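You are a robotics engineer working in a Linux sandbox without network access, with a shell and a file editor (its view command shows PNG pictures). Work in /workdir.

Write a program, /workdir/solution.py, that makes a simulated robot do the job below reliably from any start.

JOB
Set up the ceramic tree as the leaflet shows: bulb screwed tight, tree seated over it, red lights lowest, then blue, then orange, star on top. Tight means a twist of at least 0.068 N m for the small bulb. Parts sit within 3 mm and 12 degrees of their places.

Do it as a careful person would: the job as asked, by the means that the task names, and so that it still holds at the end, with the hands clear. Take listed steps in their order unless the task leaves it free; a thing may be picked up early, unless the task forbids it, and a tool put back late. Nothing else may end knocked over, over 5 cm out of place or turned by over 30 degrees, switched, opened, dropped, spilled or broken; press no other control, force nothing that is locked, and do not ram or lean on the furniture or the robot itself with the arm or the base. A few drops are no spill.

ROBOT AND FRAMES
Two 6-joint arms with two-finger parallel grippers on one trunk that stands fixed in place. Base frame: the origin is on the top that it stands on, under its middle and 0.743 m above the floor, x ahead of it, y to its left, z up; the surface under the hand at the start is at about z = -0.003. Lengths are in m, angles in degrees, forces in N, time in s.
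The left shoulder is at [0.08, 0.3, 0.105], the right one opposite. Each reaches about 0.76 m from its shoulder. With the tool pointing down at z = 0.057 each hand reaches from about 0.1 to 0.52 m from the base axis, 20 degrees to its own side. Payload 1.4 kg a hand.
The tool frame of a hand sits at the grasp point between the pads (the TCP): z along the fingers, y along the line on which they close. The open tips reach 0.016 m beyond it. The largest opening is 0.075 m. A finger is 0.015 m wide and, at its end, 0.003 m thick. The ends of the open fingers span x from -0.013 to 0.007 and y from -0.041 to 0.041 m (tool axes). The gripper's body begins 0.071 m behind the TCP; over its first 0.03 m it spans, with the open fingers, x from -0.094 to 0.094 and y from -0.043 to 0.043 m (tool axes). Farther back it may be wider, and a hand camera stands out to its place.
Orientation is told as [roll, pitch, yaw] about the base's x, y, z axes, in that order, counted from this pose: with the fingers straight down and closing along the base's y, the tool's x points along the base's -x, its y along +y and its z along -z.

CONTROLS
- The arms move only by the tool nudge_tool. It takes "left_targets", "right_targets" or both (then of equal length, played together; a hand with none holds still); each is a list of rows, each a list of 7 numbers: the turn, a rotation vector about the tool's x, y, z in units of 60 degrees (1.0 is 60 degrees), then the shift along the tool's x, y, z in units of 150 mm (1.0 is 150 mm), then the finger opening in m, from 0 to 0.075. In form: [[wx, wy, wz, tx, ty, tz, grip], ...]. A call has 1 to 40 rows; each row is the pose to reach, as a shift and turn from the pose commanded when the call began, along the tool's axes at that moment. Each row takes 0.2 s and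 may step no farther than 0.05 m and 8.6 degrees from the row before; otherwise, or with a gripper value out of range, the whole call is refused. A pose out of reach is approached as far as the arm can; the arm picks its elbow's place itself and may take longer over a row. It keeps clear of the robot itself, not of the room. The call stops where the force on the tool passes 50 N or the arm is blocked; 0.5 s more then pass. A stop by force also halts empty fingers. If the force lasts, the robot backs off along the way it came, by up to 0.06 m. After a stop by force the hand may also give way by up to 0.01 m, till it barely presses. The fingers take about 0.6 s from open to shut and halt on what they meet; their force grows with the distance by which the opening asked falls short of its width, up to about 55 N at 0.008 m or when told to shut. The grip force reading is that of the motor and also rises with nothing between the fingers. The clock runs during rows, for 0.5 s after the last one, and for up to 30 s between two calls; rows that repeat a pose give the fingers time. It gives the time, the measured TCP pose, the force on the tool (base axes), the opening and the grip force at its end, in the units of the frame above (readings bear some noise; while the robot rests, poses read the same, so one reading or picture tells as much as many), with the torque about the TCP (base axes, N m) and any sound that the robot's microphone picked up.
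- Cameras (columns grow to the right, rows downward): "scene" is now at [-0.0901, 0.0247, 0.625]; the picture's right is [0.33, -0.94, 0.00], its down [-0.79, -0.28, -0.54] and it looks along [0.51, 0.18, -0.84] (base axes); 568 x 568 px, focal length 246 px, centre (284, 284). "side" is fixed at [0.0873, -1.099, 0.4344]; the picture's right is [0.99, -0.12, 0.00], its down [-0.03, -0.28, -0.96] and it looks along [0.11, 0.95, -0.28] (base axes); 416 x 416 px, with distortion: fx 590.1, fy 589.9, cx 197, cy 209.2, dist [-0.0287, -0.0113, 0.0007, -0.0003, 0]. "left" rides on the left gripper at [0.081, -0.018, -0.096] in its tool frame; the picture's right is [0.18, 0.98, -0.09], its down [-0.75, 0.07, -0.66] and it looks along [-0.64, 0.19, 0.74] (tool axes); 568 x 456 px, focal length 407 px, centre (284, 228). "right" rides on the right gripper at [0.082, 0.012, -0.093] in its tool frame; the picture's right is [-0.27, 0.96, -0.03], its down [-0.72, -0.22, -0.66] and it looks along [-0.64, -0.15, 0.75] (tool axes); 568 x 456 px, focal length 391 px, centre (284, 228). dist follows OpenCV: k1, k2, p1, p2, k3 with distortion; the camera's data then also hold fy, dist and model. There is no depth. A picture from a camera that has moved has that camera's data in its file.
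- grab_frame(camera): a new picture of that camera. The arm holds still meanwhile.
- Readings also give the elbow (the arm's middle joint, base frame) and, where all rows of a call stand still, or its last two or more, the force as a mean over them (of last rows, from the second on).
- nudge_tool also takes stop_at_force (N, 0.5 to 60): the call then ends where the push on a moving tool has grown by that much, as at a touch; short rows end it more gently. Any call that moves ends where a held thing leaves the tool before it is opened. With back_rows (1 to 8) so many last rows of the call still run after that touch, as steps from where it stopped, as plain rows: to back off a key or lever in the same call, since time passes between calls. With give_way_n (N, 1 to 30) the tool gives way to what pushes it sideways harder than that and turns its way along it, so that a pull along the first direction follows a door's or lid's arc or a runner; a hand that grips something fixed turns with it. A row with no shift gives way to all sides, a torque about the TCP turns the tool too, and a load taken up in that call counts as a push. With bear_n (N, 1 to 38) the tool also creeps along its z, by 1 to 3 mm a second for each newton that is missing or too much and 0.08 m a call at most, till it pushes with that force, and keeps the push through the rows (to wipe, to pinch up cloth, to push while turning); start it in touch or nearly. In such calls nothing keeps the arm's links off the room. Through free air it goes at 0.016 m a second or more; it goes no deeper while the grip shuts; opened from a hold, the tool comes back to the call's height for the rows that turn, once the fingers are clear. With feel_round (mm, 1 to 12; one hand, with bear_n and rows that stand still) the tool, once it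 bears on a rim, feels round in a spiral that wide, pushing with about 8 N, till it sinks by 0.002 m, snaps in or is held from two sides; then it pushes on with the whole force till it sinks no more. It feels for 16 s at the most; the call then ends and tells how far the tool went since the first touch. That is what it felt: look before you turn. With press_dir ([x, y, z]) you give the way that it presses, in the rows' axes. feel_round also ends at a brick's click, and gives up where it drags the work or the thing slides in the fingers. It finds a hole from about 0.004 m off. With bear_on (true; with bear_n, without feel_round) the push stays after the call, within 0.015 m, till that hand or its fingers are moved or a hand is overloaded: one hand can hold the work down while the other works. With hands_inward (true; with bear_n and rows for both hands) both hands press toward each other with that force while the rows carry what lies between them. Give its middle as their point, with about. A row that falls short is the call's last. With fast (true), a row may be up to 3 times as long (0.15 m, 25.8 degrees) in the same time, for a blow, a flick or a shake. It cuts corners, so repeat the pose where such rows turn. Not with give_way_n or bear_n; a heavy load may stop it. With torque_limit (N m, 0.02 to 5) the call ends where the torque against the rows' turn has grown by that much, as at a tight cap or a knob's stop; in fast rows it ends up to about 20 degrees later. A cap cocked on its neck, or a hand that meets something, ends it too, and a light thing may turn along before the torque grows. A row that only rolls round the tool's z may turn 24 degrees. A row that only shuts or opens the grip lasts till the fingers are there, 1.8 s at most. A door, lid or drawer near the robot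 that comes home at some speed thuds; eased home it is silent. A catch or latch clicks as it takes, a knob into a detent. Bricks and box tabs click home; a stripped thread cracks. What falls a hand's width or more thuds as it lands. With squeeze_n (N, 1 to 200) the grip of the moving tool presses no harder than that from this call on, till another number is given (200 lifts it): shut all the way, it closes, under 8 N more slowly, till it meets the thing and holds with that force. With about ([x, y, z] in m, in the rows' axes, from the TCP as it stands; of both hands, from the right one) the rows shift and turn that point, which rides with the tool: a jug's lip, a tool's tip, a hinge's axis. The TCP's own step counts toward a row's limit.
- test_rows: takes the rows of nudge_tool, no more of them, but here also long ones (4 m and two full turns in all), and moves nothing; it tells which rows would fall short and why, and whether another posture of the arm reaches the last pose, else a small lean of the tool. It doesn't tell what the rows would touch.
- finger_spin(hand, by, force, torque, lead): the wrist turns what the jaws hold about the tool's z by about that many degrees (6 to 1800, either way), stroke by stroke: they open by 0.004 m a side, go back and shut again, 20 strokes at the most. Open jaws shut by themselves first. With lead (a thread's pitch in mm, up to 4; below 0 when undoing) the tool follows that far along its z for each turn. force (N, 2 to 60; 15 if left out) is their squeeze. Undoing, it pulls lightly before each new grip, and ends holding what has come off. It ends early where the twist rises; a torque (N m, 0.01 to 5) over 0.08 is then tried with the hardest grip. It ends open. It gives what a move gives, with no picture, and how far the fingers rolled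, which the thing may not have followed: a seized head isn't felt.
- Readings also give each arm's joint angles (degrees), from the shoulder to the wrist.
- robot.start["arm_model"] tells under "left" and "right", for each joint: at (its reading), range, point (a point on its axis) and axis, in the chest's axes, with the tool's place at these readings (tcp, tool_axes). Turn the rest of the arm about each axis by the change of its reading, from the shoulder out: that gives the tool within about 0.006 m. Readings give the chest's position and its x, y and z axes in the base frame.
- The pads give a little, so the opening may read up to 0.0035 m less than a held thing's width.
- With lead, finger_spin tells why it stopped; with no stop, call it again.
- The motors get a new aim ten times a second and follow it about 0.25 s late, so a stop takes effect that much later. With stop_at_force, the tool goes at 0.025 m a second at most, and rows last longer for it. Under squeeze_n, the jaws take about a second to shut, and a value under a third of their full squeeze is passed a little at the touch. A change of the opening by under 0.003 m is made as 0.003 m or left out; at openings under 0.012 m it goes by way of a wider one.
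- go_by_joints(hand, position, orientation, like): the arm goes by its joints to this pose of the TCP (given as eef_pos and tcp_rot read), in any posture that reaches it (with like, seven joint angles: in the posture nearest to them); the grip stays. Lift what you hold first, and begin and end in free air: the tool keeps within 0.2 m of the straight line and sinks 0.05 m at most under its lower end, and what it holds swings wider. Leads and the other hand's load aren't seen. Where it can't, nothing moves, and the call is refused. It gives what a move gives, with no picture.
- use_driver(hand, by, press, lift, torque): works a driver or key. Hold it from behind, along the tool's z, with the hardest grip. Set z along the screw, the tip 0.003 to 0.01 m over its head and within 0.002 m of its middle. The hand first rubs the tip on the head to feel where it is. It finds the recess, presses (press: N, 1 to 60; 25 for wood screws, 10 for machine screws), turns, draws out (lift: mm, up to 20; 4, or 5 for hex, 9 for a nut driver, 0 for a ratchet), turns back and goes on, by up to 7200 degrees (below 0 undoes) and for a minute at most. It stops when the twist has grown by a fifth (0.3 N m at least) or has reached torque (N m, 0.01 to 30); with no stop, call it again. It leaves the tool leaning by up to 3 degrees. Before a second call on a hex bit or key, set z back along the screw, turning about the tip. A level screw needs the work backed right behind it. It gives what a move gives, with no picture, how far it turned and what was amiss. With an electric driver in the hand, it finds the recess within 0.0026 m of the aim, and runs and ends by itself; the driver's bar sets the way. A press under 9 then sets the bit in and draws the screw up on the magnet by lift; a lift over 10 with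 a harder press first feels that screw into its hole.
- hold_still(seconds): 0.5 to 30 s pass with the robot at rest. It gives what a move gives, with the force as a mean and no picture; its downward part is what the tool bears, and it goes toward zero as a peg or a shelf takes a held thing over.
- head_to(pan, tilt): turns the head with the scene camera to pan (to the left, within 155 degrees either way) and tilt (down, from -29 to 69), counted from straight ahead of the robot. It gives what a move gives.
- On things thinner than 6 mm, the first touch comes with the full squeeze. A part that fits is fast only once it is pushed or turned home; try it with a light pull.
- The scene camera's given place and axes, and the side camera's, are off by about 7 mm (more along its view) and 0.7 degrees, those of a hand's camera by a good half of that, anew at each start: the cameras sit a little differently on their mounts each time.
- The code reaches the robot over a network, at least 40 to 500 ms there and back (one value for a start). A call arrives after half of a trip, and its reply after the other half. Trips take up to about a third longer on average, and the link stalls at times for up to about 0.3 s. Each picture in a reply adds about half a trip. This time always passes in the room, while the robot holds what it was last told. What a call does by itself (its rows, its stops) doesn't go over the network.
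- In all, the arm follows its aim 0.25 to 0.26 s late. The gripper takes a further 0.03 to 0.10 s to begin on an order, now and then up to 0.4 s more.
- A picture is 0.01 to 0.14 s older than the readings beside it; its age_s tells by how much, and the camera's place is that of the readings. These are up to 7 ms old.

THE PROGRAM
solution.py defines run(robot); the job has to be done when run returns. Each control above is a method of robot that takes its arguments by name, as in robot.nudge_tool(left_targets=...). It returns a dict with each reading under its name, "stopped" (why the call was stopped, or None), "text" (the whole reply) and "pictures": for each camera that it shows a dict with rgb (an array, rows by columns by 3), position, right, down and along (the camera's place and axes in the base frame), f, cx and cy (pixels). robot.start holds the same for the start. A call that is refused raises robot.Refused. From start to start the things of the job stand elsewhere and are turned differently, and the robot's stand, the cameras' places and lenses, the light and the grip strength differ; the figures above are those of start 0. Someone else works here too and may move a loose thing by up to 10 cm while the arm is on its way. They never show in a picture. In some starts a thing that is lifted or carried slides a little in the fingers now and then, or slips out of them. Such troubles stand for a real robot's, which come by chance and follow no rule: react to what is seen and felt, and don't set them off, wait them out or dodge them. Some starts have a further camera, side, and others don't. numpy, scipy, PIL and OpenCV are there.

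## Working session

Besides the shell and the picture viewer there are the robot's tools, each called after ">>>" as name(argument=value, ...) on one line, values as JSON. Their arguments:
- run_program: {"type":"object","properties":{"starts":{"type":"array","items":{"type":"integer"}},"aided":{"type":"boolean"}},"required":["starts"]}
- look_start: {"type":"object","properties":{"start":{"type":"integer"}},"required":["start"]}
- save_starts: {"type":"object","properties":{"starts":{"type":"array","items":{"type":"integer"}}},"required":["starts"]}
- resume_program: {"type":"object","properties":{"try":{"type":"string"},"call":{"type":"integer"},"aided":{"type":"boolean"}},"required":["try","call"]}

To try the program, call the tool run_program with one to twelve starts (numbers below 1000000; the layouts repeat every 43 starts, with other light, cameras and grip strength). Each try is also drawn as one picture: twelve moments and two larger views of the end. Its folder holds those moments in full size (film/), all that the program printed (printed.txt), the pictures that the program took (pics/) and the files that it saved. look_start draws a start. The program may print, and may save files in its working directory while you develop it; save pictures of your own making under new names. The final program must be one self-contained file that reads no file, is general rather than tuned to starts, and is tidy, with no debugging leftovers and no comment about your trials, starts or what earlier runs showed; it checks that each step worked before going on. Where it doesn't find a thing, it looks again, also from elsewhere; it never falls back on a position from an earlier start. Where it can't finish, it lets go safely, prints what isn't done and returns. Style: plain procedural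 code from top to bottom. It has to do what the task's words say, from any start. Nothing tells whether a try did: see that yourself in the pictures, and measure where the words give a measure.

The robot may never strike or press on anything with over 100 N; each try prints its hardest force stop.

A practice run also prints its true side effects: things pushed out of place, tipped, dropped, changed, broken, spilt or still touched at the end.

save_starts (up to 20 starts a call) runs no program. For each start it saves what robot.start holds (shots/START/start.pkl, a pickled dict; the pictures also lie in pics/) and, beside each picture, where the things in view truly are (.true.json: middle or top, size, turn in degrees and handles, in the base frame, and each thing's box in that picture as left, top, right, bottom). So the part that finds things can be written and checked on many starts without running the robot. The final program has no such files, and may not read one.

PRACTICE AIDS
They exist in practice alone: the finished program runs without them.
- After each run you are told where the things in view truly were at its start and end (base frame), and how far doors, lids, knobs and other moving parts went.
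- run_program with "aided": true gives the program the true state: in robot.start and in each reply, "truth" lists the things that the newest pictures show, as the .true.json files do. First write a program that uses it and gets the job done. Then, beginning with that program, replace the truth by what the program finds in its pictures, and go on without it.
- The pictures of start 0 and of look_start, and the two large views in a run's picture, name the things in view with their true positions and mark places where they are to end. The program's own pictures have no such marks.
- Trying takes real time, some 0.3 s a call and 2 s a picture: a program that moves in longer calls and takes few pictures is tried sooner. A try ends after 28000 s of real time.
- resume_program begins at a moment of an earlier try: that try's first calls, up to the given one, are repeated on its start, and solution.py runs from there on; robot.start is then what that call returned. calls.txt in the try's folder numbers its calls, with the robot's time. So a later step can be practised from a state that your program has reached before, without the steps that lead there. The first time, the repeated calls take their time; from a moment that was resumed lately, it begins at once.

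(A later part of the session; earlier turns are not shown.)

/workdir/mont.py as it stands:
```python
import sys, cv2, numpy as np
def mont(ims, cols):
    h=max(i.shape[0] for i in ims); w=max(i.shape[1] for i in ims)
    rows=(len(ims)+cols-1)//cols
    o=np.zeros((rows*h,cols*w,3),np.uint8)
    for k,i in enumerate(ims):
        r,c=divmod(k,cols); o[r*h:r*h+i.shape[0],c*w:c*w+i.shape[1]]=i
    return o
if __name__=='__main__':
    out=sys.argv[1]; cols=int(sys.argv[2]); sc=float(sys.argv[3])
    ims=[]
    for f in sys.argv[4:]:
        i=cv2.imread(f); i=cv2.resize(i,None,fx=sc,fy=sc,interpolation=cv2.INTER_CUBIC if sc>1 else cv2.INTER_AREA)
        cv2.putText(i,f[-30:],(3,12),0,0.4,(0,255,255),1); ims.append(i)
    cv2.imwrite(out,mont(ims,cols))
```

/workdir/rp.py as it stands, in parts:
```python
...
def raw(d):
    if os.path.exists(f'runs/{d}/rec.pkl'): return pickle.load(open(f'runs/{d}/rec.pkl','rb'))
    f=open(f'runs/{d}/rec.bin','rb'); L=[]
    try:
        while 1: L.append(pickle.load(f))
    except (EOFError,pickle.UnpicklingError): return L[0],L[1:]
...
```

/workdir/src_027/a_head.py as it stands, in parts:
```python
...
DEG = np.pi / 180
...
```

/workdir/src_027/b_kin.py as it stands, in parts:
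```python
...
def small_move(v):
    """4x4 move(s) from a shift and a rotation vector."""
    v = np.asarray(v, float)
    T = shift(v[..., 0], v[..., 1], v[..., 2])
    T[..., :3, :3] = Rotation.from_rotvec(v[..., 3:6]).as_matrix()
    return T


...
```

View /workdir/view/a.png

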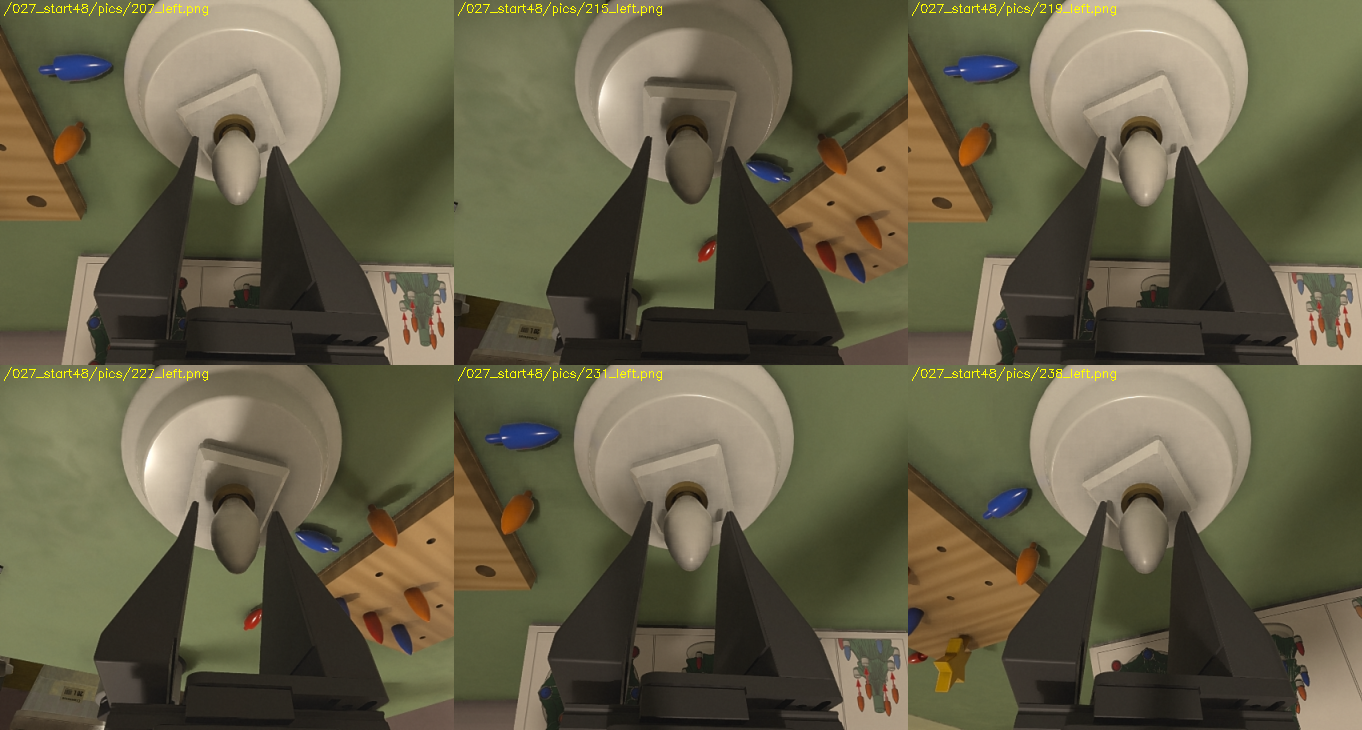

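```bash
cd /workdir && grep -v SNAP runs/027_start64/log.txt | sed -n '/^276 /,/^3[5-9][0-9] .*put tree/p' | cut -c1-400 | head -40; echo; grep -v SNAP runs/027_start55/log.txt | sed -n '/^58 131s p24 move/,/^1[1-9][0-9] .*put bulb/p' | cut -c1-200 | head -30;  echo; grep -v SNAP runs/027_start55/log.txt | sed -n '/^258 /,/put tree/p' | cut -c1-200 | head -30
```

```text
276 613s p74 settle base left 15
276 613s p74 move tree 1 left ('tree', 0) cost 0.16 lean -40
286 631s p78 take tree 1 miss [-0.5,0.2,-0.1,0.4,-0.1,0.1]
287 633s p78   width 20.9 20.5 force 42.7
293 646s p79 !! nudge_tool stopped in row 8 (left hand): the held thing left the tool; the commanded pose is now the measured one left joints allow a turn about the tool's z of: [160.0, -110.0]|stopped in row 8 (left hand): the held thing left the tool; the commanded pose is now the measured one
295 648s p79 TROUBLE the left arm was stopped on its way
299 655s p79 lost tree 1
302 660s p80 find_big tree 0.667 [202.9,443.6]
305 670s p81 settle tree left 55
308 679s p82 settle tree left 55
308 679s p82 move tree 1 left ('tree', 0) cost 0.39 lean -40
317 693s p86 take tree 1 miss [0.0,-0.1,-0.5,0.6,-0.3,-0.1]
318 695s p86   width 21.1 20.5 force 44.6
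333 722s p92   bring tree 60 [-0.8,0.7,-0.8] slip [1.6,0.7,-0.2,0.3,-0.4,0.2] [0.7,1.4,-1.8] 3.44
337 728s p94   bring tree 35 [1.0,0.2,-0.7] slip [1.3,0.7,-0.0,0.2,-0.4,0.2] [1.0,1.3,-2.1] 3.44
341 735s p96   bring tree 13 [-0.5,0.3,0.4] slip [1.4,0.7,-0.1,0.2,-0.4,0.2] [0.9,-0.1,-3.9] 3.44
344 738s p98   bring tree 5 [0.6,-1.4,-0.5] slip [1.2,0.7,-0.0,0.3,-0.3,0.2] [0.7,-0.1,-2.2] 3.44
347 742s p100   bring tree 0 [-0.1,0.4,-0.5] slip [1.3,0.6,-0.0,0.2,-0.4,0.2] [0.8,1.6,-3.2] 3.44
356 754s p104 put tree [0.5,-0.2,-0.2,-0.0,-0.1,0.1]

58 131s p24 move bulb 110 right None cost 9.38 lean -180
73 153s p28 take bulb 110 miss [-0.1,-0.3,-2.2,-0.6,0.6,-0.3]
74 155s p28   width 53 53.6 force 15
77 160s p29 TROUBLE the bulb can't be put there as it is held
79 163s p29 move bulb 110 right None cost 5.67 lean 171
86 176s p32   bring bulb 8 [-0.2,-1.1,-0.4] slip [-1.5,1.1,0.7,1.9,1.6,-1.0] [1.2,0.8,0.4] 
88 177s p33   bring bulb 1.5 [0.9,0.7,0.7] slip [-1.6,1.2,0.7,2.0,1.7,-1.0] [0.6,2.6,4.1] 
93 184s p35 put bulb [1.0,-4.4,-2.4,-6.6,-4.0,0.6]
93 184s p35 move bulb 110 left ('bulb', 0) cost 2.74 lean -60
105 202s p39 take bulb 110 miss [-0.5,0.1,-0.3,-0.3,-0.1,0.1]
106 205s p39   width 20.5 22.3 force 12.3
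119 224s p45   bring bulb 10 [-0.1,-0.2,0.4] slip [1.4,-0.5,-0.8,0.0,-2.3,0.1] [0.7,-0.5,1.1] 
122 226s p47   bring bulb 4 [0.7,-0.2,-0.4] slip [1.5,-0.6,-0.8,0.0,-2.3,0.1] [-0.2,0.2,1.1] 
125 228s p49   bring bulb 0 [0.5,0.3,-0.6] slip [1.6,-0.6,-0.8,-0.1,-2.4,0.3] [0.7,0.9,0.1] 
133 237s p53 put bulb [-0.1,-0.0,0.1,-0.2,0.3,0.1]

258 446s p75 settle base left 0
258 446s p75 move tree 1 left ('tree', 0) cost 0.701 lean 50
268 458s p79 take tree 1 miss [0.3,0.2,0.6,0.4,0.4,0.3]
269 460s p79   width 21.5 20.9 force 44.3
278 482s p81 TROUBLE the tree is not seen where it was
280 488s p81 put aside tree [382.9,382.6,172.6] 1.1
286 501s p81 lost tree 1
290 509s p82 find_big tree 0.575 [461.0,328.3]
292 514s p83 settle base left 0
296 525s p84 settle base right -1
300 536s p85 settle tree left 29
302 540s p86 settle tree left 29
302 540s p86 move tree 1 left ('tree', 0) cost 0.757 lean 50
311 549s p90 take tree 1 miss [0.3,0.4,0.2,0.3,-0.1,-1.2]
312 551s p90   width 21.5 20.9 force 43.4
328 575s p96   bring tree 60 [0.7,-1.3,1.0] slip [0.8,1.1,-0.4,0.2,-0.3,-0.2] [1.5,0.9,-2.7] 2.92
331 578s p98   bring tree 35 [-0.4,-1.2,1.4] slip [0.8,1.1,-0.4,0.2,-0.3,-0.3] [2.1,0.7,-2.9] 2.92
336 584s p100   bring tree 13 [0.1,-0.0,-0.3] slip [0.8,0.9,-0.4,0.1,-0.3,-0.2] [-0.5,-0.2,-2.8] 2.92
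340 588s p102   bring tree 5 [0.1,-0.2,1.5] slip [0.7,0.9,-0.4,0.1,-0.3,-0.2] [2.2,0.3,-3.4] 2.92
343 590s p104   bring tree 0 [0.3,-0.2,-0.8] slip [0.7,0.9,-0.4,0.1,-0.2,-0.2] [-1.0,0.9,-3.2] 2.92
352 599s p108 put tree [0.3,0.2,-0.6,0.3,0.0,-0.8]
```

```bash
cd /workdir && cat src/g_move.py src/i_look.py
```

```text
# ---------------------------------------------------------------- moving
# A joint stops short of its aim because of friction. That lag is learnt and added to each aim.

STIFFNESS = np.array([80, 85, 52, 10, 10, 10])  # N m for a radian


def friction(hand, q):
    loads = np.abs(joint_loads(q, S.arm[hand].weight))
    return ((0.27, 0.3, 0.3, 0.45, 0.55, 0.55) + (0, 0.1, 0.09, 0.35, 0.7, 0) * loads) * DEG


def droop(hand, q):
    """How far the joints give under the weight that the hand holds."""
    return S.arm[hand].weight * levers(q) / STIFFNESS


def pull_of(hand):
    """How far each joint is short of where it would be without friction."""
    arm = S.arm[hand]
    return told_joints(hand, arm.aim) + droop(hand, arm.joints) - arm.joints


def told_joints(hand, T):
    return plain_joints(shift(*shoulder(hand)), T)


def told_pose(hand, q):
    return plain_links(shift(*shoulder(hand)), q)[-1]


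def note(reply):
    S.reply = reply
    for hand in SIDE:
        note_joints(hand, reply)
    return reply


def reset_aim(hand):
    """Makes the arm's aim known again, after a call that ended early or moved by itself."""
    T = told_pose(hand, S.arm[hand].joints)
    angles = Rotation.from_matrix(T[:3, :3] * (-1, 1, -1)).as_euler("xyz", degrees=True)
    S.arm[hand].aim = T
    try:
        note(S.robot.go_by_joints(hand=hand, position=T[:3, 3].tolist(), orientation=angles.tolist()))
    except S.robot.Refused as e:
        print("REFUSED", e)  # DEV


def send(hand, aims, still=1, pace=1.0, **options):
    """Runs the arm's aim through these joint angles. False if the call ended early."""
    arm = S.arm[hand]
    poses = []
    for a, b in zip([told_joints(hand, arm.aim)] + list(aims), aims):
        for count in range(1, 200):
            T = told_pose(hand, np.linspace(a, b, count + 1))
            steps = move_size(inv(T[:-1]) @ T[1:])
            if length(steps[:, :3]).max() < 0.045 * pace and length(steps[:, 3:]).max() < 8 * DEG * pace ** 0.5:
                break
        poses += list(T[1:])
    poses += poses[-1:] * still
    for first in range(0, len(poses), 20):
        rows = move_size(inv(arm.aim) @ np.array(poses[first:first + 20]))
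        rows = np.c_[rows[:, 3:] / (60 * DEG), rows[:, :3] / 0.15, np.full(len(rows), arm.grip)]
        reply = note(S.robot.nudge_tool(**{hand + "_targets": rows.tolist()}, **options))
        arm.aim = poses[first:first + 20][-1]
        if reply["stopped"] or "out of reach" in reply["text"]:
            for each in SIDE:  # a stop sets back the aims of both arms
                reset_aim(each)
            return False
    return True


def follow(hand, way, lead=1.0, free=True, **options):
    """Takes the joints along a list of postures, with each aim ahead by the joint's lag."""
    arm, six = S.arm[hand], np.arange(6)
    start, ahead, ways, aims = arm.joints, 0.8 * pull_of(hand), np.zeros(6), []
    if np.abs(way[-1] - start).max() > 10 * DEG:
        arm.lag = arm.usual_lag.copy()
    for a, b in zip([start] + list(way), way):
        moving = np.abs(b - a) > 0.015 * DEG
        ways = np.where(moving, np.sign(b - a), ways)
        lag = ways * arm.lag[(ways > 0).astype(int), six] * friction(hand, b) * lead
        turned_back = np.abs((lag - ahead) * moving).max() > 0.5 * DEG
        ahead = np.where(moving, lag, ahead)
        aims += [q + ahead - droop(hand, q) for q in ([a, b] if turned_back else [b])]
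    done = send(hand, aims, **options)
    if done and free:
        if arm.weight:
            give = levers(arm.joints) / STIFFNESS * (np.abs(arm.joints - start) > 0.3 * DEG)
            arm.weight = np.clip(arm.weight + give @ (ahead - pull_of(hand)) / (give @ give + 2e-5), 1, 12)
        lag = pull_of(hand) * ways / friction(hand, arm.joints)
        for j in np.flatnonzero(ways):
            k, went = int(ways[j] > 0), (arm.joints[j] - start[j]) * ways[j]
            if went < 0.06 * DEG:
                arm.lag[k, j] = np.clip(lag[j] + 0.05, arm.lag[k, j], 3)
            elif moving[j]:
                arm.lag[k, j] += 0.5 * (np.clip(lag[j], -0.5, 3) - arm.lag[k, j])
                arm.usual_lag[k, j] += 0.15 * (np.clip(lag[j], 0, 2.2) - arm.usual_lag[k, j])
    return done


JOINT_SETS = np.array(list(itertools.product((0, 1), repeat=6)), float)[1:]


def miss_of(T, goal, point):
    """How far a point of the tool, and the tool's turn, are from those at the goal (base axes)."""
    turned = Rotation.from_matrix(goal[:3, :3] @ np.swapaxes(T[..., :3, :3], -1, -2)).as_rotvec()
    return np.concatenate([point_of(goal, point) - point_of(T, point), turned], -1)


def pressure(hand):
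    return S.reply[hand + "_force"][2]


def edge_to(hand, goal, point, within, degrees, tries, force=np.inf):
    """Brings a point of the tool to within (x, y, z) mm of its place, using the joints that do so most surely.

    With a force it expects a touch: it goes slowly, and gives up when it presses down harder than that."""
    arm, allowed, free = S.arm[hand], np.r_[np.multiply(within, MM), np.full(3, degrees * DEG)], force == np.inf
    for attempt in range(tries):
        misses = miss_of(tool_at(hand, arm.joints + 1e-5 * np.eye(7, 6, -1)), goal, point) / allowed
        if length(misses[0]) < 1 or attempt and pressure(hand) > force:
            break
        J = (misses[0] - misses[1:]).T / 1e-5
        used = J * JOINT_SETS[:, None]
        steps = np.linalg.solve(np.swapaxes(used, 1, 2) @ used + np.eye(6) / (12 * DEG) ** 2,
                                (misses[0] @ used)[..., None])[..., 0]
        going_on = pull_of(hand) * np.sign(steps) > 0.4 * friction(hand, arm.joints)
        scatter = np.where(going_on, 0.1, 0.16) * DEG * JOINT_SETS
        best = (((misses[0] - steps @ J.T) ** 2).sum(1) + scatter ** 2 @ (J ** 2).sum(0)
                + 1e6 * (joint_room(hand, arm.joints + steps) < min(joint_room(hand, arm.joints), 0))).argmin()
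        lead = np.where(going_on[best], 1, 0.9)
        if not follow(hand, [arm.joints + steps[best]], lead, free, pace=0.4 if free else 0.07):
            break


# ---------------------------------------------------------------- getting about and looking with the hands

def solids_of(thing):
    T, s = pose_of(thing), size() * MM
    if thing.kind == "board":
        return [box(T @ shift(0, 0, BOARD[2] * s / 2), BOARD * (s, s, s / 2))]
    if thing.kind == "base":
        return [cone(spot_on(thing, (0, 0, z)), height * s, r0 * s, r1 * s)
                for z, height, r0, r1 in [(0, 14, 62, 60), (14, 16, 53, 46), (30, 13, 11, 11)]
                ] + [box(T @ shift(0, 0, 34 * s), (22 * s, 22 * s, 5 * s))]
    if thing.kind == "tree":
        cups = [cone(spot_on(thing, (x, y, z - 12)), 12 * s, 8 * s, 8 * s) for x, y, z in sum(CUPS.values(), [])]
        return cups + [cone(spot_on(thing, (0, 0, z0)), (z1 - z0) * s, r0 * s, r1 * s)
                       for z0, z1, r0, r1 in BRANCHES + [(163, 187, 10.4, 10.4)]]
    if thing.kind == "star":
        return [box(T @ shift(0, 0, 40.5 * s), (22 * s, 6 * s, 21 * s)), rod(T[:3, 3], spot_on(thing, (0, 0, 20)), 5 * s)]
    rods = [(6, 20, 6.8), (29, 36, 11.1), (40, 47, 6.8)] if thing.kind == "bulb" else [(2, 36, 2.6), (15, 27, 6.2)]
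    return [rod(spot_on(thing, (0, 0, z0)), spot_on(thing, (0, 0, z1)), r * s) for z0, z1, r in rods]


def things_solids(without=()):
    return [solid for thing in S.things if thing not in without for solid in solids_of(thing)]


def room_solids(hand, postures=()):
    """The rest of the robot, the leaflet, the wall behind it and the other things on the table, made a bit bigger.

    Unless its postures are given, the other arm counts as parked if it isn't busy."""
    solids = robot_solids(hand, postures or S.arm[OTHER[hand]].busy or [parked(OTHER[hand])])
    solids += [rod(bottle.foot, bottle.foot + UP * 0.23, bottle.radius + 0.02) for bottle in S.bottles]
    solids += [solid for kind, solid in S.ghosts if kind in missing()]
    if S.leaflet is not None:
        solids += [box(S.leaflet @ CARD @ shift(0.04, 0, 0.15), (0.052, 0.225, 0.165)),
                   box(S.leaflet @ shift(0.1, 0, 0), (0.11, 0.225, 0.03)),
                   box(S.leaflet @ shift(0.39, 0, 0), (0.2, 1.5, 1.5))]
    return solids


def all_solids(hand, postures=()):
    return room_solids(hand, postures) + things_solids(riders(hand))


def balls_of(kind, T):
    """Balls round a thing that has the pose T."""
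    along = {"tree": [(25, 25), (65, 55), (110, 48), (150, 20)], "star": [(3, 3), (14, 6), (38.5, 23)],
             "bulb": [(6.5, 6.6), (15, 7), (31, 11.1), (44, 9)]}.get(kind, [(2.4, 2.4), (17, 6.5), (25, 6), (34, 4.5)])
    balls = [(0, 0, z, r) for z, r in along]
    if kind == "tree":
        balls += [(*at, 14) for at in lathe([(62, 14)], count=16)] + [(*at, 14) for at in lathe([(36, 14)], count=8)]
    balls = np.array(balls) * MM * size()
    return np.c_[carry(T, balls[:, :3]), balls[:, 3]]


def load_of(hand):
    for thing in riders(hand):
        return balls_of(thing.kind, inv(tool_at(hand)) @ pose_of(thing))


def travel(hand, goal):
    """Takes the arm to a posture, round whatever is in the way; the other arm, if it is idle, goes aside first."""
    arm = S.arm[hand]
    if not joint_room(hand, goal) > -2 * DEG:
        raise Trouble("the %s hand can't reach" % hand)
    if not S.arm[OTHER[hand]].busy and not is_parked(OTHER[hand]):
        arm.busy = [arm.joints]
        try:
            park(OTHER[hand])
        finally:
            arm.busy = []
    solids = all_solids(hand, [S.arm[OTHER[hand]].joints])
    way = find_way(hand, arm.joints, goal, solids, max(arm.opening, arm.grip), load_of(hand))
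    if not follow(hand, way[1:], pace=0.4 if arm.weight else 0.6 if riders(hand) else 0.9, still=2):
        raise Trouble("the %s arm was stopped on its way" % hand)
    if not arm.weight and (np.abs(pull_of(hand)) > 3.5 * friction(hand, arm.joints)).any():
        S.log("pull", pull_of(hand) / DEG)  # DEV
        reset_aim(hand)


def is_parked(hand):
    return np.abs(S.arm[hand].joints - parked(hand)).max() < 5 * DEG


def park(hand):
    if not is_parked(hand):
        travel(hand, parked(hand))


def set_grip(hand, opening, **options):
    S.arm[hand].grip = opening
    return note(S.robot.nudge_tool(**{hand + "_targets": [[0, 0, 0, 0, 0, 0, opening]]}, **options))


def in_sight(hand, tools, points, opening, solids):
    """For each pose of the tool, which of the points its camera would see."""
    view, cameras = S.arm[hand].view, tools @ mount_of(hand)
    local = carry(inv(cameras), points)
    uv = pixels(view, local)
    fingers = cv2.dilate(covered(view, [(hand_shape(opening), inv(mount_of(hand)), 0)]), disc(3))
    seen = in_picture(view, uv, 12) & (local[..., 2] > 0.06) & (sample(fingers, np.clip(uv, -9, 999)) == 0)
    i, j = np.nonzero(seen)
    line = points[j, None] + (cameras[i, :3, 3] - points[j])[:, None] * np.geomspace(0.04, 0.8, 9)[:, None]
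    for solid in solids:
        near = length(np.cross(unit(line[:, -1] - line[:, 0]), solid[1] - line[:, 0])) < solid[2]
        hidden = distance_to(solid, line[near].reshape(-1, 3)).reshape(-1, 9).min(1, initial=1) < 0
        seen[i[near][hidden], j[near][hidden]] = False
    return seen


def screens(hand, target):
    """The solids that may come between a hand's camera and a thing."""
    other, solids = S.arm[OTHER[hand]], things_solids([target] + riders(hand))
    if other.busy:
        solids += [rod(at, at, r) for at, r in zip(*robot_balls(OTHER[hand], other.busy[-1], other.opening))]
    return solids


def facing(ahead):
    """Turns that take the z axis to these directions."""
    return turn(2, heading(ahead)) @ turn(1, np.arccos(unit(ahead)[..., 2]))


def vantage(hand, points, distances, earlier, target, leeway, steep=(40, 85), gap=0.03):
    """The posture that shows the points best, and its worth.

    earlier lists views as (camera's place, which points it showed); a new direction is worth more than an old one.
    With leeway (0 to 1), the points may be farther away and nearer to the picture's edge."""
    arm, count, draw = S.arm[hand], int(4000 + 16000 * leeway), S.random.uniform
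    wanted = 0.3 ** sum((shown for _, shown in earlier), np.zeros(len(points)))
    aims = points[S.random.choice(len(points), (count, 2), p=wanted / wanted.sum())].mean(1)
    ahead = (turn(2, draw(0, 2 * np.pi, count)) @ turn(1, draw(*steep, count) * DEG))[:, :3, 0]
    in_camera = facing(rays(arm.view, (285, 160) + draw(-1, 1, (count, 2)) * (85 + 160 * leeway, 70 + 60 * leeway)))
    places = aims - ahead * draw(distances[0], distances[1] * (1 + 0.5 * leeway), (count, 1))
    cameras = shift(*places.T) @ facing(ahead) @ turn(2, draw(0, 2 * np.pi, count)) @ inv(in_camera)
    q = joints_for(hand, cameras @ inv(mount_of(hand)))
    q = q[joint_room(hand, q) > 6 * DEG][:count // 7]
    if len(q):
        q = q[clearance(hand, q, all_solids(hand), arm.opening, load_of(hand), far=gap) >= gap]
    if not len(q):
        return None, 0.0
    tools = tool_at(hand, q)
    eyes = (tools @ mount_of(hand))[:, None, :3, 3]
    worth = in_sight(hand, tools, points, arm.opening, screens(hand, target)) * wanted
    for eye, shown in earlier:
        worth *= np.where(shown, np.minimum(1.3 * np.sin(angle_between(eyes - points, eye - points)), 1), 1)
    worth = (worth * np.minimum(1.4 * distances[0] / length(eyes - points), 1) ** 2).mean(1)
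    worth /= 1 + 0.4 * length((q - arm.joints) * REACH)
    return q[worth.argmax()], worth.max()


def wobble(thing, eye=None):
    """How far a thing may have moved since it was last seen, without anything being amiss."""
    if thing.on in SIDE:
        sight = scaled(hold_on(thing) @ shift(0, 0, 0.009) @ turn(1, -37 * DEG), 1 / size())
        depth = 0.015 if eye == thing.on and thing.kind in LIGHTS else 0.1  # its own hand's camera can't judge that
        return doubt_of(np.array([0.1, 0.01, depth]), np.array([0.05, 0.3, 0.05]), sight)
    if thing.kind in LANDMARKS:
        return doubt_of(np.array([0.08, 0.08, 0.005]), np.array([0.003, 0.003, 0.1]))
    return doubt_of(0.1, np.array([0.35, 0.35, 1 if thing.kind == "star" else 0.35]), middle_of(thing))


def check_way_round(view, light):
    """A lying light looks much the same end for end, so the pictures are weighed for and against the other way."""
    fit, before = light.fit, (S.x.copy(), S.P.copy(), light.anchor)
    ride_on(light, light.on)
    set_pose(light, light.on, light.anchor @ shift(0, 0, 0.041) @ turn(0, np.pi), doubt_of(2, 4, middle_of(light)))
    shown = track(view, light)
    if shown is not None:
        light.backing += fit.edges.weight.sum() * (fit.worth - light.fit.worth)
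    if shown and light.backing < -10:
        S.log("flip", light.number)  # DEV
        light.backing, view.shown[light] = 10, True
    else:
        (S.x, S.P, light.anchor), light.fit = before, fit


def look(hand, target=None):
    """Takes a picture with a hand's camera and brings up to date all that it shows."""
    arm = S.arm[hand]
    view = arm.view = take_picture(hand)

    def order(thing):
        return thing.kind not in LANDMARKS, angle_between(as_seen(view, pose_of(thing))[:3, 3], (0, -0.2, 1))

    def track_all(things, amounts):
        return {thing: track(view, thing, [amount * wobble(thing, hand) for amount in amounts(thing)]) for thing in things}

    unsure = [thing for thing in S.things if not thing.sure]
    things = [thing for thing in sorted(S.things, key=order) if thing not in unsure and thing.on not in unsure]
    view.shown = track_all(things, lambda thing: (1, 300, 2500)[:2 + (thing is target or thing.kind in LANDMARKS)])
    around = [thing for thing in things if thing.on != hand and view.shown[thing] is not None]
    if len(around) > 1 and not any(view.shown[thing] for thing in around):  # the camera itself may be elsewhere
        before = S.x.copy(), S.P.copy()
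        S.P[arm.drift, arm.drift] += DEG ** 2
        again = track_all(around, lambda thing: [1])
        S.log("relocate", list(again.values()))  # DEV
        if list(again.values()).count(True) > 1:
            view.shown.update(again)
        else:
            S.x, S.P = before
    for thing in things:
        lying = thing.on not in SIDE and abs(pose_of(thing)[2, 2]) < 0.5
        if thing.kind in LIGHTS and lying and thing.fit and thing.backing < 25:
            check_way_round(view, thing)
        unclear = thing.fit is None or thing.fit.worth > -0.17 or any(view.shown.get(each) for each in riders(thing))
        if view.shown[thing] is False and unclear:
            view.shown[thing] = None
        thing.misses = 0 if view.shown[thing] else thing.misses + (view.shown[thing] is False)
    return view


def go_and_look(points, distances, earlier, target=None, hands=SIDE, **options):
    """Moves the empty hand that sees the points best and looks; adds the view to the list of earlier ones."""
    for leeway in (0, 0.5, 1):
        offers = {hand: vantage(hand, points, distances, earlier, target, leeway, **options)
                  for hand in hands if not riders(hand)}
        hand = max(offers, key=lambda name: offers[name][1])
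        try:
            if offers[hand][1] <= 0:
                raise Trouble("no place to look from")
            travel(hand, offers[hand][0])
            break
        except Trouble:
            if leeway == 1:
                raise
    shown = in_sight(hand, tool_at(hand)[None], points, S.arm[hand].opening, screens(hand, target))[0]
    earlier.append((camera_at(hand)[:3, 3], shown))
    return look(hand, target)
```

```bash
cd /workdir && python mont.py view/a.png 3 0.55 runs/027_start55/v079.jpg runs/027_start55/v080.jpg runs/027_start55/v081.jpg runs/027_start64/v078.jpg runs/027_start64/v079.jpg runs/027_start64/v081.jpg; sed -n 268,286p runs/027_start55/calls.txt | tr '\n' ';'
```

```text
268 458.2 s grab_frame;269 459.9 s nudge_tool;270 462.5 s nudge_tool;271 463.9 s nudge_tool;272 467.1 s nudge_tool;273 468.0 s nudge_tool;274 468.1 s grab_frame;275 472.9 s nudge_tool;276 477.5 s nudge_tool;277 481.7 s nudge_tool;278 481.7 s grab_frame;279 487.1 s nudge_tool;280 488.1 s nudge_tool;281 492.4 s nudge_tool;282 495.4 s nudge_tool;283 496.6 s nudge_tool;284 497.5 s nudge_tool;285 500.3 s nudge_tool;286 501.3 s nudge_tool;
```

View /workdir/view/a.png

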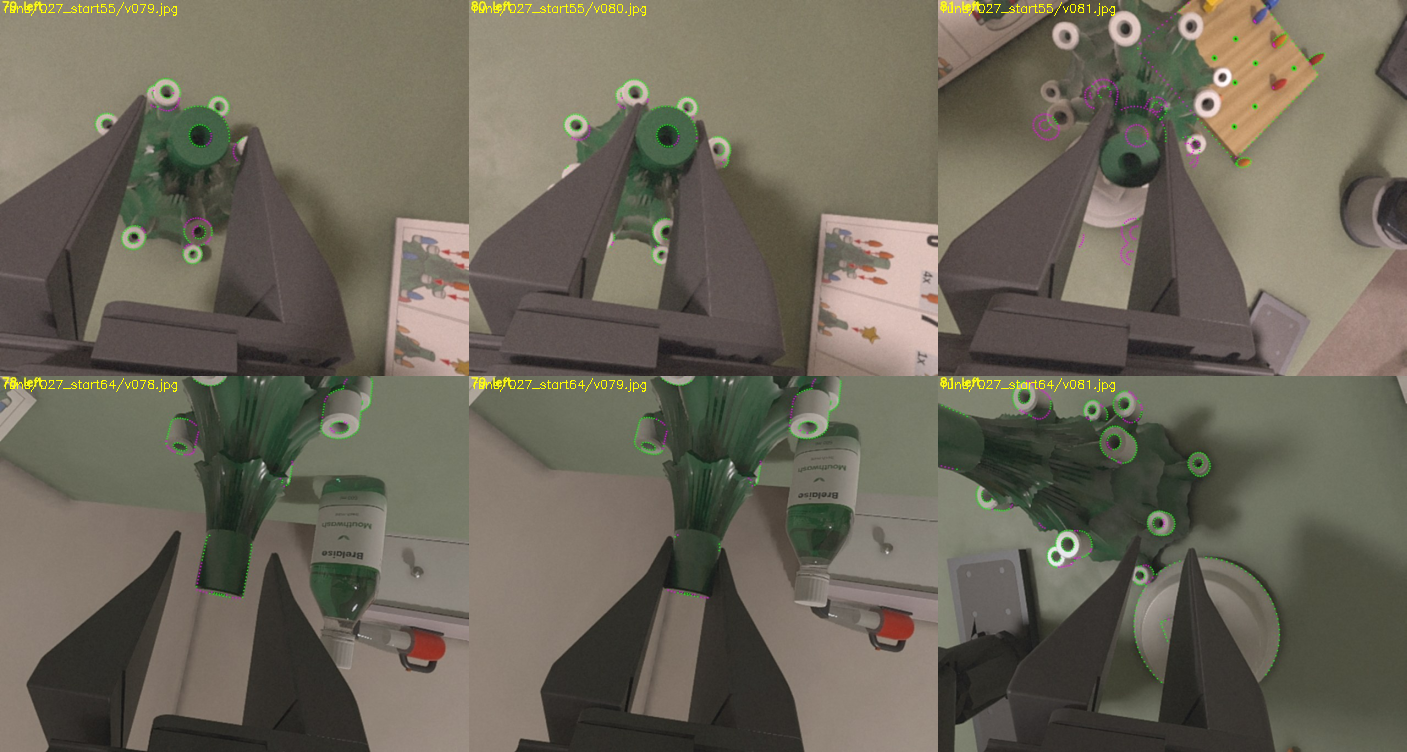

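```bash
cd /workdir && cat src/d_plan.py; cat rp.py | head -60
```

```text
# ---------------------------------------------------------------- keeping clear
# The arm is a set of balls; the room is a list of rods, boxes and upright cones.

def row_of_balls(a, b, radius, count):
    return np.c_[np.linspace(a, b, count), np.full(count, radius)]


def wrapped(balls):
    """One convex shape round some balls."""
    return [part(np.concatenate([lathe([(0, -r), (r, -r / 2), (r, r / 2), (0, r)], at, 6) for *at, r in balls / MM]),
                 "dark", 0)]


ARM_BALLS = {
    1: row_of_balls((0, 0, 0.11), (0, 0, 0.264), 0.052, 4),
    2: np.r_[row_of_balls((-0.06, 0, 0.05), (-0.06, 0, 0.2), 0.04, 5), [(-0.06, 0, 0.245, 0.05)]],
    3: np.array([(0, 0, 0.035, 0.04), (-0.065, 0, 0.074, 0.046), (-0.05, 0, 0.04, 0.036)]),
    5: np.r_[row_of_balls((0, 0, -0.005), (0, 0, 0.065), 0.039, 4), [(-0.035, 0, 0.068, 0.027)],
             [(x, y, 0.094, 0.022) for x in (-0.039, -0.013, 0.013, 0.039) for y in (-0.03, 0, 0.03)]],
}
ARM_SHAPES = {k: wrapped(balls) for k, balls in ARM_BALLS.items()}
# One finger as balls in mm: x, distance from the pad, z, radius.
FINGER_BALLS = MM * np.array([
    (5, 1.5, 14, 2.2), (1.5, 1.5, 14, 2.2), (-2, 1.5, 14, 2.2), (4.5, 2, 9, 2.8), (-1, 2, 9, 2.8), (-6.5, 2, 9, 2.8),
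    (4, 2.7, 3, 3.5), (-4, 2.7, 3, 3.5), (-11, 2.7, 3, 3.5), (3, 3.7, -4, 4.7), (-7, 3.7, -4, 4.7),
    (-16, 3.7, -4, 4.7), (2, 5, -13, 6.5), (-10, 5, -13, 6.5), (-22, 5, -13, 6.5), (1, 7, -24, 9),
    (-15, 7, -24, 9), (-30, 7, -24, 9), (-2, 9.5, -38, 12), (-24, 9.5, -38, 12), (-44, 9.5, -38, 12),
    (-4, 12, -55, 16), (-32, 12, -55, 16), (-62, 12, -53, 17), (-84, 12, -59, 18)])


def camera_balls(hand):
    case = point_of(mount_of(hand), (0, 0, -0.015))
    return np.r_[row_of_balls((0, case[1] / 3, -0.12), case, 0.015, 5)[:-1], [(*case, 0.027)]]


def hand_balls(hand, opening):
    """Balls for the fingers, the camera and its stalk, in the tool's frame."""
    finger = FINGER_BALLS + (0, opening / 2, 0, 0)
    balls = np.r_[finger, finger * (1, -1, 1, 1), camera_balls(hand)]
    balls[:, 3] += 0.02 * length(balls[:, [0, 2]] - (0, 0.014))  # the farther from the tips, the less exactly it goes
    return balls


def robot_balls(hand, q, opening, load=None):
    """Centres (..., n, 3) and radii of the balls of an arm and of what it holds."""
    frames = links(hand, q)
    groups = [(frames[k], balls) for k, balls in ARM_BALLS.items()] + [(frames[6], hand_balls(hand, opening))]
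    if load is not None:
        groups.append((frames[6], load))
    return (np.concatenate([carry(T, balls[:, :3]) for T, balls in groups], -2),
            np.concatenate([balls[:, 3] for _, balls in groups]))


def rod(a, b, radius):
    a, b = np.asarray(a, float), np.asarray(b, float)
    return "rod", (a + b) / 2, np.linalg.norm(b - a) / 2 + radius, (a, b, radius)


def box(T, half):
    return "box", T[:3, 3], np.linalg.norm(half), (inv(T), np.asarray(half, float))


def cone(foot, height, r_low, r_high):
    return "cone", foot + UP * height / 2, np.hypot(height / 2, max(r_low, r_high)), (foot, height, r_low, r_high)


def distance_to(solid, p):
    kind, _, _, size = solid
    if kind == "rod":
        a, b, radius = size
        t = np.clip((p - a) @ (b - a) / ((b - a) @ (b - a) + 1e-12), 0, 1)
        return np.linalg.norm(p - a - t[:, None] * (b - a), axis=1) - radius
    if kind == "box":
        out = np.abs(carry(size[0], p)) - size[1]
        return np.linalg.norm(np.maximum(out, 0), axis=1) + np.minimum(out.max(1), 0)
    foot, height, r_low, r_high = size
    r, z = np.hypot(p[:, 0] - foot[0], p[:, 1] - foot[1]) - r_low, p[:, 2] - foot[2]
    dr = r_high - r_low
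    t = np.clip((r * dr + z * height) / (dr * dr + height * height), 0, 1)
    side = np.hypot(r - t * dr, z - t * height)
    top, bottom = np.hypot(np.maximum(r - dr, 0), z - height), np.hypot(np.maximum(r, 0), z)
    inside = (z > 0) & (z < height) & (r < dr * z / height)
    return np.minimum(side, np.minimum(top, bottom)) * np.where(inside, -1, 1)


def gap_at(points, solids):
    return np.min([distance_to(solid, np.atleast_2d(points)) for solid in solids], axis=0)


def clearance(hand, q, solids, opening, load=None, tip_slack=0.0, far=0.03):
    """The least gap (up to far) between the arm at each posture and the solids or the table.

    tip_slack is added to the gap between the fingertips and the table."""
    centres, radii = robot_balls(hand, np.atleast_2d(q), opening, load)
    count = len(centres)
    p, r = centres.reshape(-1, 3), np.tile(radii, count)
    gap = p[:, 2] - table_height() - r
    gap = np.minimum(gap + np.where((r < 0.004) & (gap > 0), tip_slack, 0), far)
    for solid in solids:
        middle, reach = solid[1], solid[2] + far
        near = np.flatnonzero(np.abs(p[:, 2] - middle[2]) < reach + r)
        near = near[((p[near] - middle) ** 2).sum(1) < (reach + r[near]) ** 2]
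        if len(near):
            gap[near] = np.minimum(gap[near], distance_to(solid, p[near]) - r[near])
    own = len(ARM_BALLS[1]) + len(ARM_BALLS[2]) + len(ARM_BALLS[3])
    upper_arm = centres[:, :1] + (centres[:, 1:2] - centres[:, :1]) * np.arange(-2, 3)[:, None]
    trunk = np.concatenate([upper_arm, np.broadcast_to(shoulder(hand) - UP * 0.065, (count, 1, 3))], 1)
    between = (length(centres[:, own:, None] - trunk[:, None]) - ([0.057] + [0.052] * 5)).min(2) - radii[own:]
    return np.minimum(gap.reshape(count, -1).min(1), between.min(1))


def parked(hand):
    return np.array([25 * SIDE[hand], -40, 100, 50, 0, 0]) * DEG


def robot_solids(hand, postures):
    """The parts of the robot that this arm has to keep clear of, with the other arm in these postures."""
    other = OTHER[hand]
    solids = [cone(-0.02 * UP, 0.125, 0.064, 0.058), rod((0.012, 0, 0.07), (-0.14, 0, 0.62), 0.042),
              rod((-0.11, 0, 0.62), (-0.11, 0, 0.66), 0.09), cone(shoulder(other) * (1, 1, 0), 0.1, 0.046, 0.05)]
    solids += [box(shift(0.06, shoulder(side)[1], 0), (0.045, 0.109, 0.033)) for side in SIDE]
    for q in postures:
        frames = links(other, q)
        for k, a, b, radius in [(1, (0, 0, 0), (0, 0, 0.264), 0.065), (2, (-0.05, 0, 0.03), (-0.06, 0, 0.245), 0.06),
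                                (3, (-0.06, 0, 0.07), (0, 0, 0.06), 0.06), (5, (0, 0, 0), (0, 0, 0.1), 0.085),
                                (6, (0, -0.035, -0.005), (0, 0.035, -0.005), 0.04),
                                (6, (0, 0, -0.115), (0.09, 0, -0.11), 0.05)]:
            solids.append(rod(point_of(frames[k], a), point_of(frames[k], b), radius))
        for tree in set(riders(other)) & set(all_of("tree")):
            solids.append(rod(*carry(frames[6] @ inv(hold_on(tree)), [(0, 0, 0.02), (0, 0, 0.07)]), 0.085))
    return solids


REACH = np.array([0.45, 0.45, 0.4, 0.27, 0.2, 0.14])  # how far the hand goes for a radian of each joint


def between_postures(a, b, step):
    count = int(np.ceil(np.linalg.norm((b - a) * REACH) / step)) + 1
    return np.linspace(a, b, max(count, 2))


def effort(a, b):
    return length((a - b) * (REACH + 0.15))


def find_way(hand, start, goal, solids, opening, load=None, margin=0.016):
    """A list of postures from start to goal along which the arm keeps clear; ways grow from both ends till they meet."""
    ends = clearance(hand, np.array([start, goal]), solids, opening, load)

    def is_free(a, b):
        for step in (0.06, 0.012):
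            q = between_postures(a, b, step)
            need = np.full(len(q), margin)
            for end, gap in zip((start, goal), ends):
                need = np.minimum(need, gap - 0.002 + 0.15 * length((q - end) * REACH))
            if (clearance(hand, q, solids, opening, load) < need).any():
                return False
        return True

    def extend(ways, via):
        for way in ways[:1] + sorted(ways[1:], key=lambda way: effort(way[-1], via))[:2]:
            if is_free(way[-1], via):
                ways.append(way + [via])
                return ways[-1]

    def shortened(way):
        skip = next((k for k in range(len(way) - 1, 1, -1) if is_free(way[0], way[k])), 1)
        return way[:1] + shortened(way[skip:]) if way else []

    if is_free(start, goal):
        return [start, goal]
    from_start, from_goal = [[start]], [[goal]]
    for spread in (0.12, 0.25, 0.45, 0.7) * 3:
        share = S.random.uniform(-0.2, 1.2, (150, 1)) + S.random.normal(0, spread / 2, (150, 6))
        vias = start + np.clip(share, 0, 1) * (goal - start) + S.random.normal(0, spread * 0.5, (150, 6))
        vias[:, 1:3] -= S.random.uniform(0, spread * 1.5, (150, 2))
        vias = vias[joint_room(hand, vias) > 2 * DEG]
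        vias = vias[clearance(hand, vias, solids, opening, load) > margin + 0.006] if len(vias) else vias
        for via in sorted(vias[:30], key=lambda via: effort(start, via) + effort(via, goal)):
            there, back = extend(from_start, via), extend(from_goal, via)
            if there and back:
                return shortened(there + back[-2::-1])
    if margin > 0.01:
        return find_way(hand, start, goal, solids, opening, load, 0.007)
    raise Trouble("no free way for the %s arm" % hand)


# replay a recorded try through the current code (replies in order, whatever was asked)
from cmp import *
def raw(d):
    if os.path.exists(f'runs/{d}/rec.pkl'): return pickle.load(open(f'runs/{d}/rec.pkl','rb'))
    f=open(f'runs/{d}/rec.bin','rb'); L=[]
    try:
        while 1: L.append(pickle.load(f))
    except (EOFError,pickle.UnpicklingError): return L[0],L[1:]
def records(d):
    st,L=raw(d)
    for n,k,o in L:
        if isinstance(o,dict):
            for p in (o.get('pictures') or {}).values(): p['rgb']=cv2.imdecode(p['rgb'],1)
    return st,L
def pics(d): return [next(iter(o['pictures'].values())) for n,k,o in records(d)[1] if isinstance(o,dict) and o.get('pictures')]
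def gam(p): return np.ascontiguousarray((255*(p['rgb'][...,::-1]/255)**0.75).astype(np.uint8))
class Done(Exception): pass
class Replay:
    class Refused(Exception): pass
    def __init__(s,d,skip=0): s.start,s.L=records(d); s.i=skip
    def __getattr__(s,n):
        def f(**k):
            if s.i>=len(s.L): raise Done()
            if n!='grab_frame' and s.L[s.i][0]=='grab_frame': return s.last
            while n=='grab_frame' and s.L[s.i][0]!=n:
                s.last=note(s.L[s.i][2]); s.i+=1
                if s.i>=len(s.L): raise Done()
            o=s.L[s.i][2]; s.i+=1
            if isinstance(o,str): raise s.Refused(o)
            if n!='grab_frame': s.last=o
            return o
        return f
def walk(d,skip=0):
    """yields the hand before each picture, with the joints noted"""
    R=Replay(d,skip); S.robot=R; k=0
    while R.i<len(R.L):
        n,a,o=R.L[R.i]
        if n=='grab_frame':
            k+=1; i=R.i; yield k,a['camera']; R.i=i+1
        else:
            R.i+=1
            if isinstance(o,dict) and 'left_eef_pos' in o: note(o)
```

```bash
cd /workdir && cat > t22.py <<'EOF'
# tilt and height of the tree along each carry
from rp import *
import glob
def Tof(o,h):
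    T=np.eye(4); T[:3,:3]=Rotation.from_euler('xyz',o[h+'_tcp_rot'],degrees=True).as_matrix()*(-1,1,-1); T[:3,3]=o[h+'_eef_pos']; return T
for d in sorted(sum([glob.glob('runs/%s*'%a) for a in sys.argv[1:]],[])):
    st,L=raw(d[5:]); T0=None; last=None
    for i,(n,k,o) in enumerate(L,1):
        if n=='nudge_tool' and isinstance(o,dict):
            h='left' if 'left_targets' in k else 'right'; rows=np.array(k[h+'_targets'])
            if k.get('squeeze_n')==45: T0=Tof(o,h); H=h; line='%s %d:'%(d[5:],i)
            elif T0 is not None and h==H:
                if rows[0,6]>0: print(line); T0=None
                elif len(rows)>7:
                    Ts=Tof(last,h)@small_move(np.c_[rows[:,3:6]*0.15,rows[:,:3]*60*DEG])
                    up=Ts[:,:3,:3]@T0[2,:3]; tilt=np.degrees(np.arccos(np.clip(up[:,2],-1,1)))
                    if tilt.max()>5 or len(rows)>15: line+=' [%d rows tilt %.0f h %.0f%s]'%(len(rows),tilt.max(),1000*(Ts[:,2,3].max()-T0[2,3]),' STOP' if o['stopped'] else '')
        if isinstance(o,dict) and 'left_eef_pos' in o: last=o
EOF
export OMP_NUM_THREADS=1 OPENBLAS_NUM_THREADS=1; python t22.py 025 026 027
```

```text
025_start10 250: [9 rows tilt 5 h 44] [19 rows tilt 16 h 150]
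025_start11 270: [9 rows tilt 6 h 43] [20 rows tilt 4 h 116]
025_start14 265: [9 rows tilt 5 h 45] [20 rows tilt 8 h 121]
025_start16 243: [9 rows tilt 6 h 44] [20 rows tilt 6 h 126]
025_start17 1251: [18 rows tilt 3 h 126]
025_start2 249:
025_start23 372: [9 rows tilt 6 h 44] [20 rows tilt 4 h 107]
025_start4 427: [17 rows tilt 1 h 106]
025_start6 277: [20 rows tilt 5 h 111]
025_start7 224: [10 rows tilt 7 h 55] [20 rows tilt 61 h 73] [20 rows tilt 65 h 81] [20 rows tilt 48 h 147]
026_start0 233: [9 rows tilt 6 h 46] [20 rows tilt 4 h 119]
026_start17 253: [9 rows tilt 5 h 41] [18 rows tilt 3 h 131]
026_start17 732:
026_start18 206: [19 rows tilt 8 h 119]
026_start19 220: [9 rows tilt 5 h 42] [20 rows tilt 9 h 117]
026_start20 241: [19 rows tilt 7 h 132] [10 rows tilt 5 h 84] [16 rows tilt 4 h 104] [10 rows tilt 5 h 84]
026_start20 819: [8 rows tilt 6 h 46]
026_start25 239: [8 rows tilt 6 h 44] [19 rows tilt 6 h 115]
026_start26 286: [9 rows tilt 5 h 44] [20 rows tilt 5 h 125]
026_start27 247: [14 rows tilt 8 h 62]
026_start29 200: [9 rows tilt 6 h 45] [20 rows tilt 5 h 113]
026_start3 226: [9 rows tilt 5 h 44] [19 rows tilt 3 h 118]
027_start44 263: [9 rows tilt 5 h 44] [20 rows tilt 3 h 113]
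027_start45 211: [9 rows tilt 5 h 43] [20 rows tilt 6 h 118]
027_start47 238: [9 rows tilt 5 h 40] [19 rows tilt 3 h 113]
027_start48 246: [20 rows tilt 2 h 108]
027_start51 223: [9 rows tilt 6 h 45] [20 rows tilt 3 h 111]
027_start55 269: [10 rows tilt 8 h 61] [20 rows tilt 69 h 81] [20 rows tilt 70 h 103] [18 rows tilt 53 h 105] [20 rows tilt 0 h 178] [18 rows tilt 6 h 186]
027_start55 312: [11 rows tilt 9 h 69] [17 rows tilt 5 h 121]
027_start56 430: [20 rows tilt 3 h 112] [16 rows tilt 4 h 107] [16 rows tilt 4 h 105] [17 rows tilt 5 h 156]
027_start56 541: [20 rows tilt 14 h 108] [10 rows tilt 7 h 87] [9 rows tilt 6 h 61]
027_start58 243: [20 rows tilt 4 h 127]
027_start64 287: [9 rows tilt 6 h 49] [18 rows tilt 5 h 111 STOP]
027_start64 318: [9 rows tilt 6 h 46] [14 rows tilt 9 h 110]
027_start67 237: [17 rows tilt 6 h 109]
027_start71 354: [9 rows tilt 7 h 51] [20 rows tilt 7 h 131]
```

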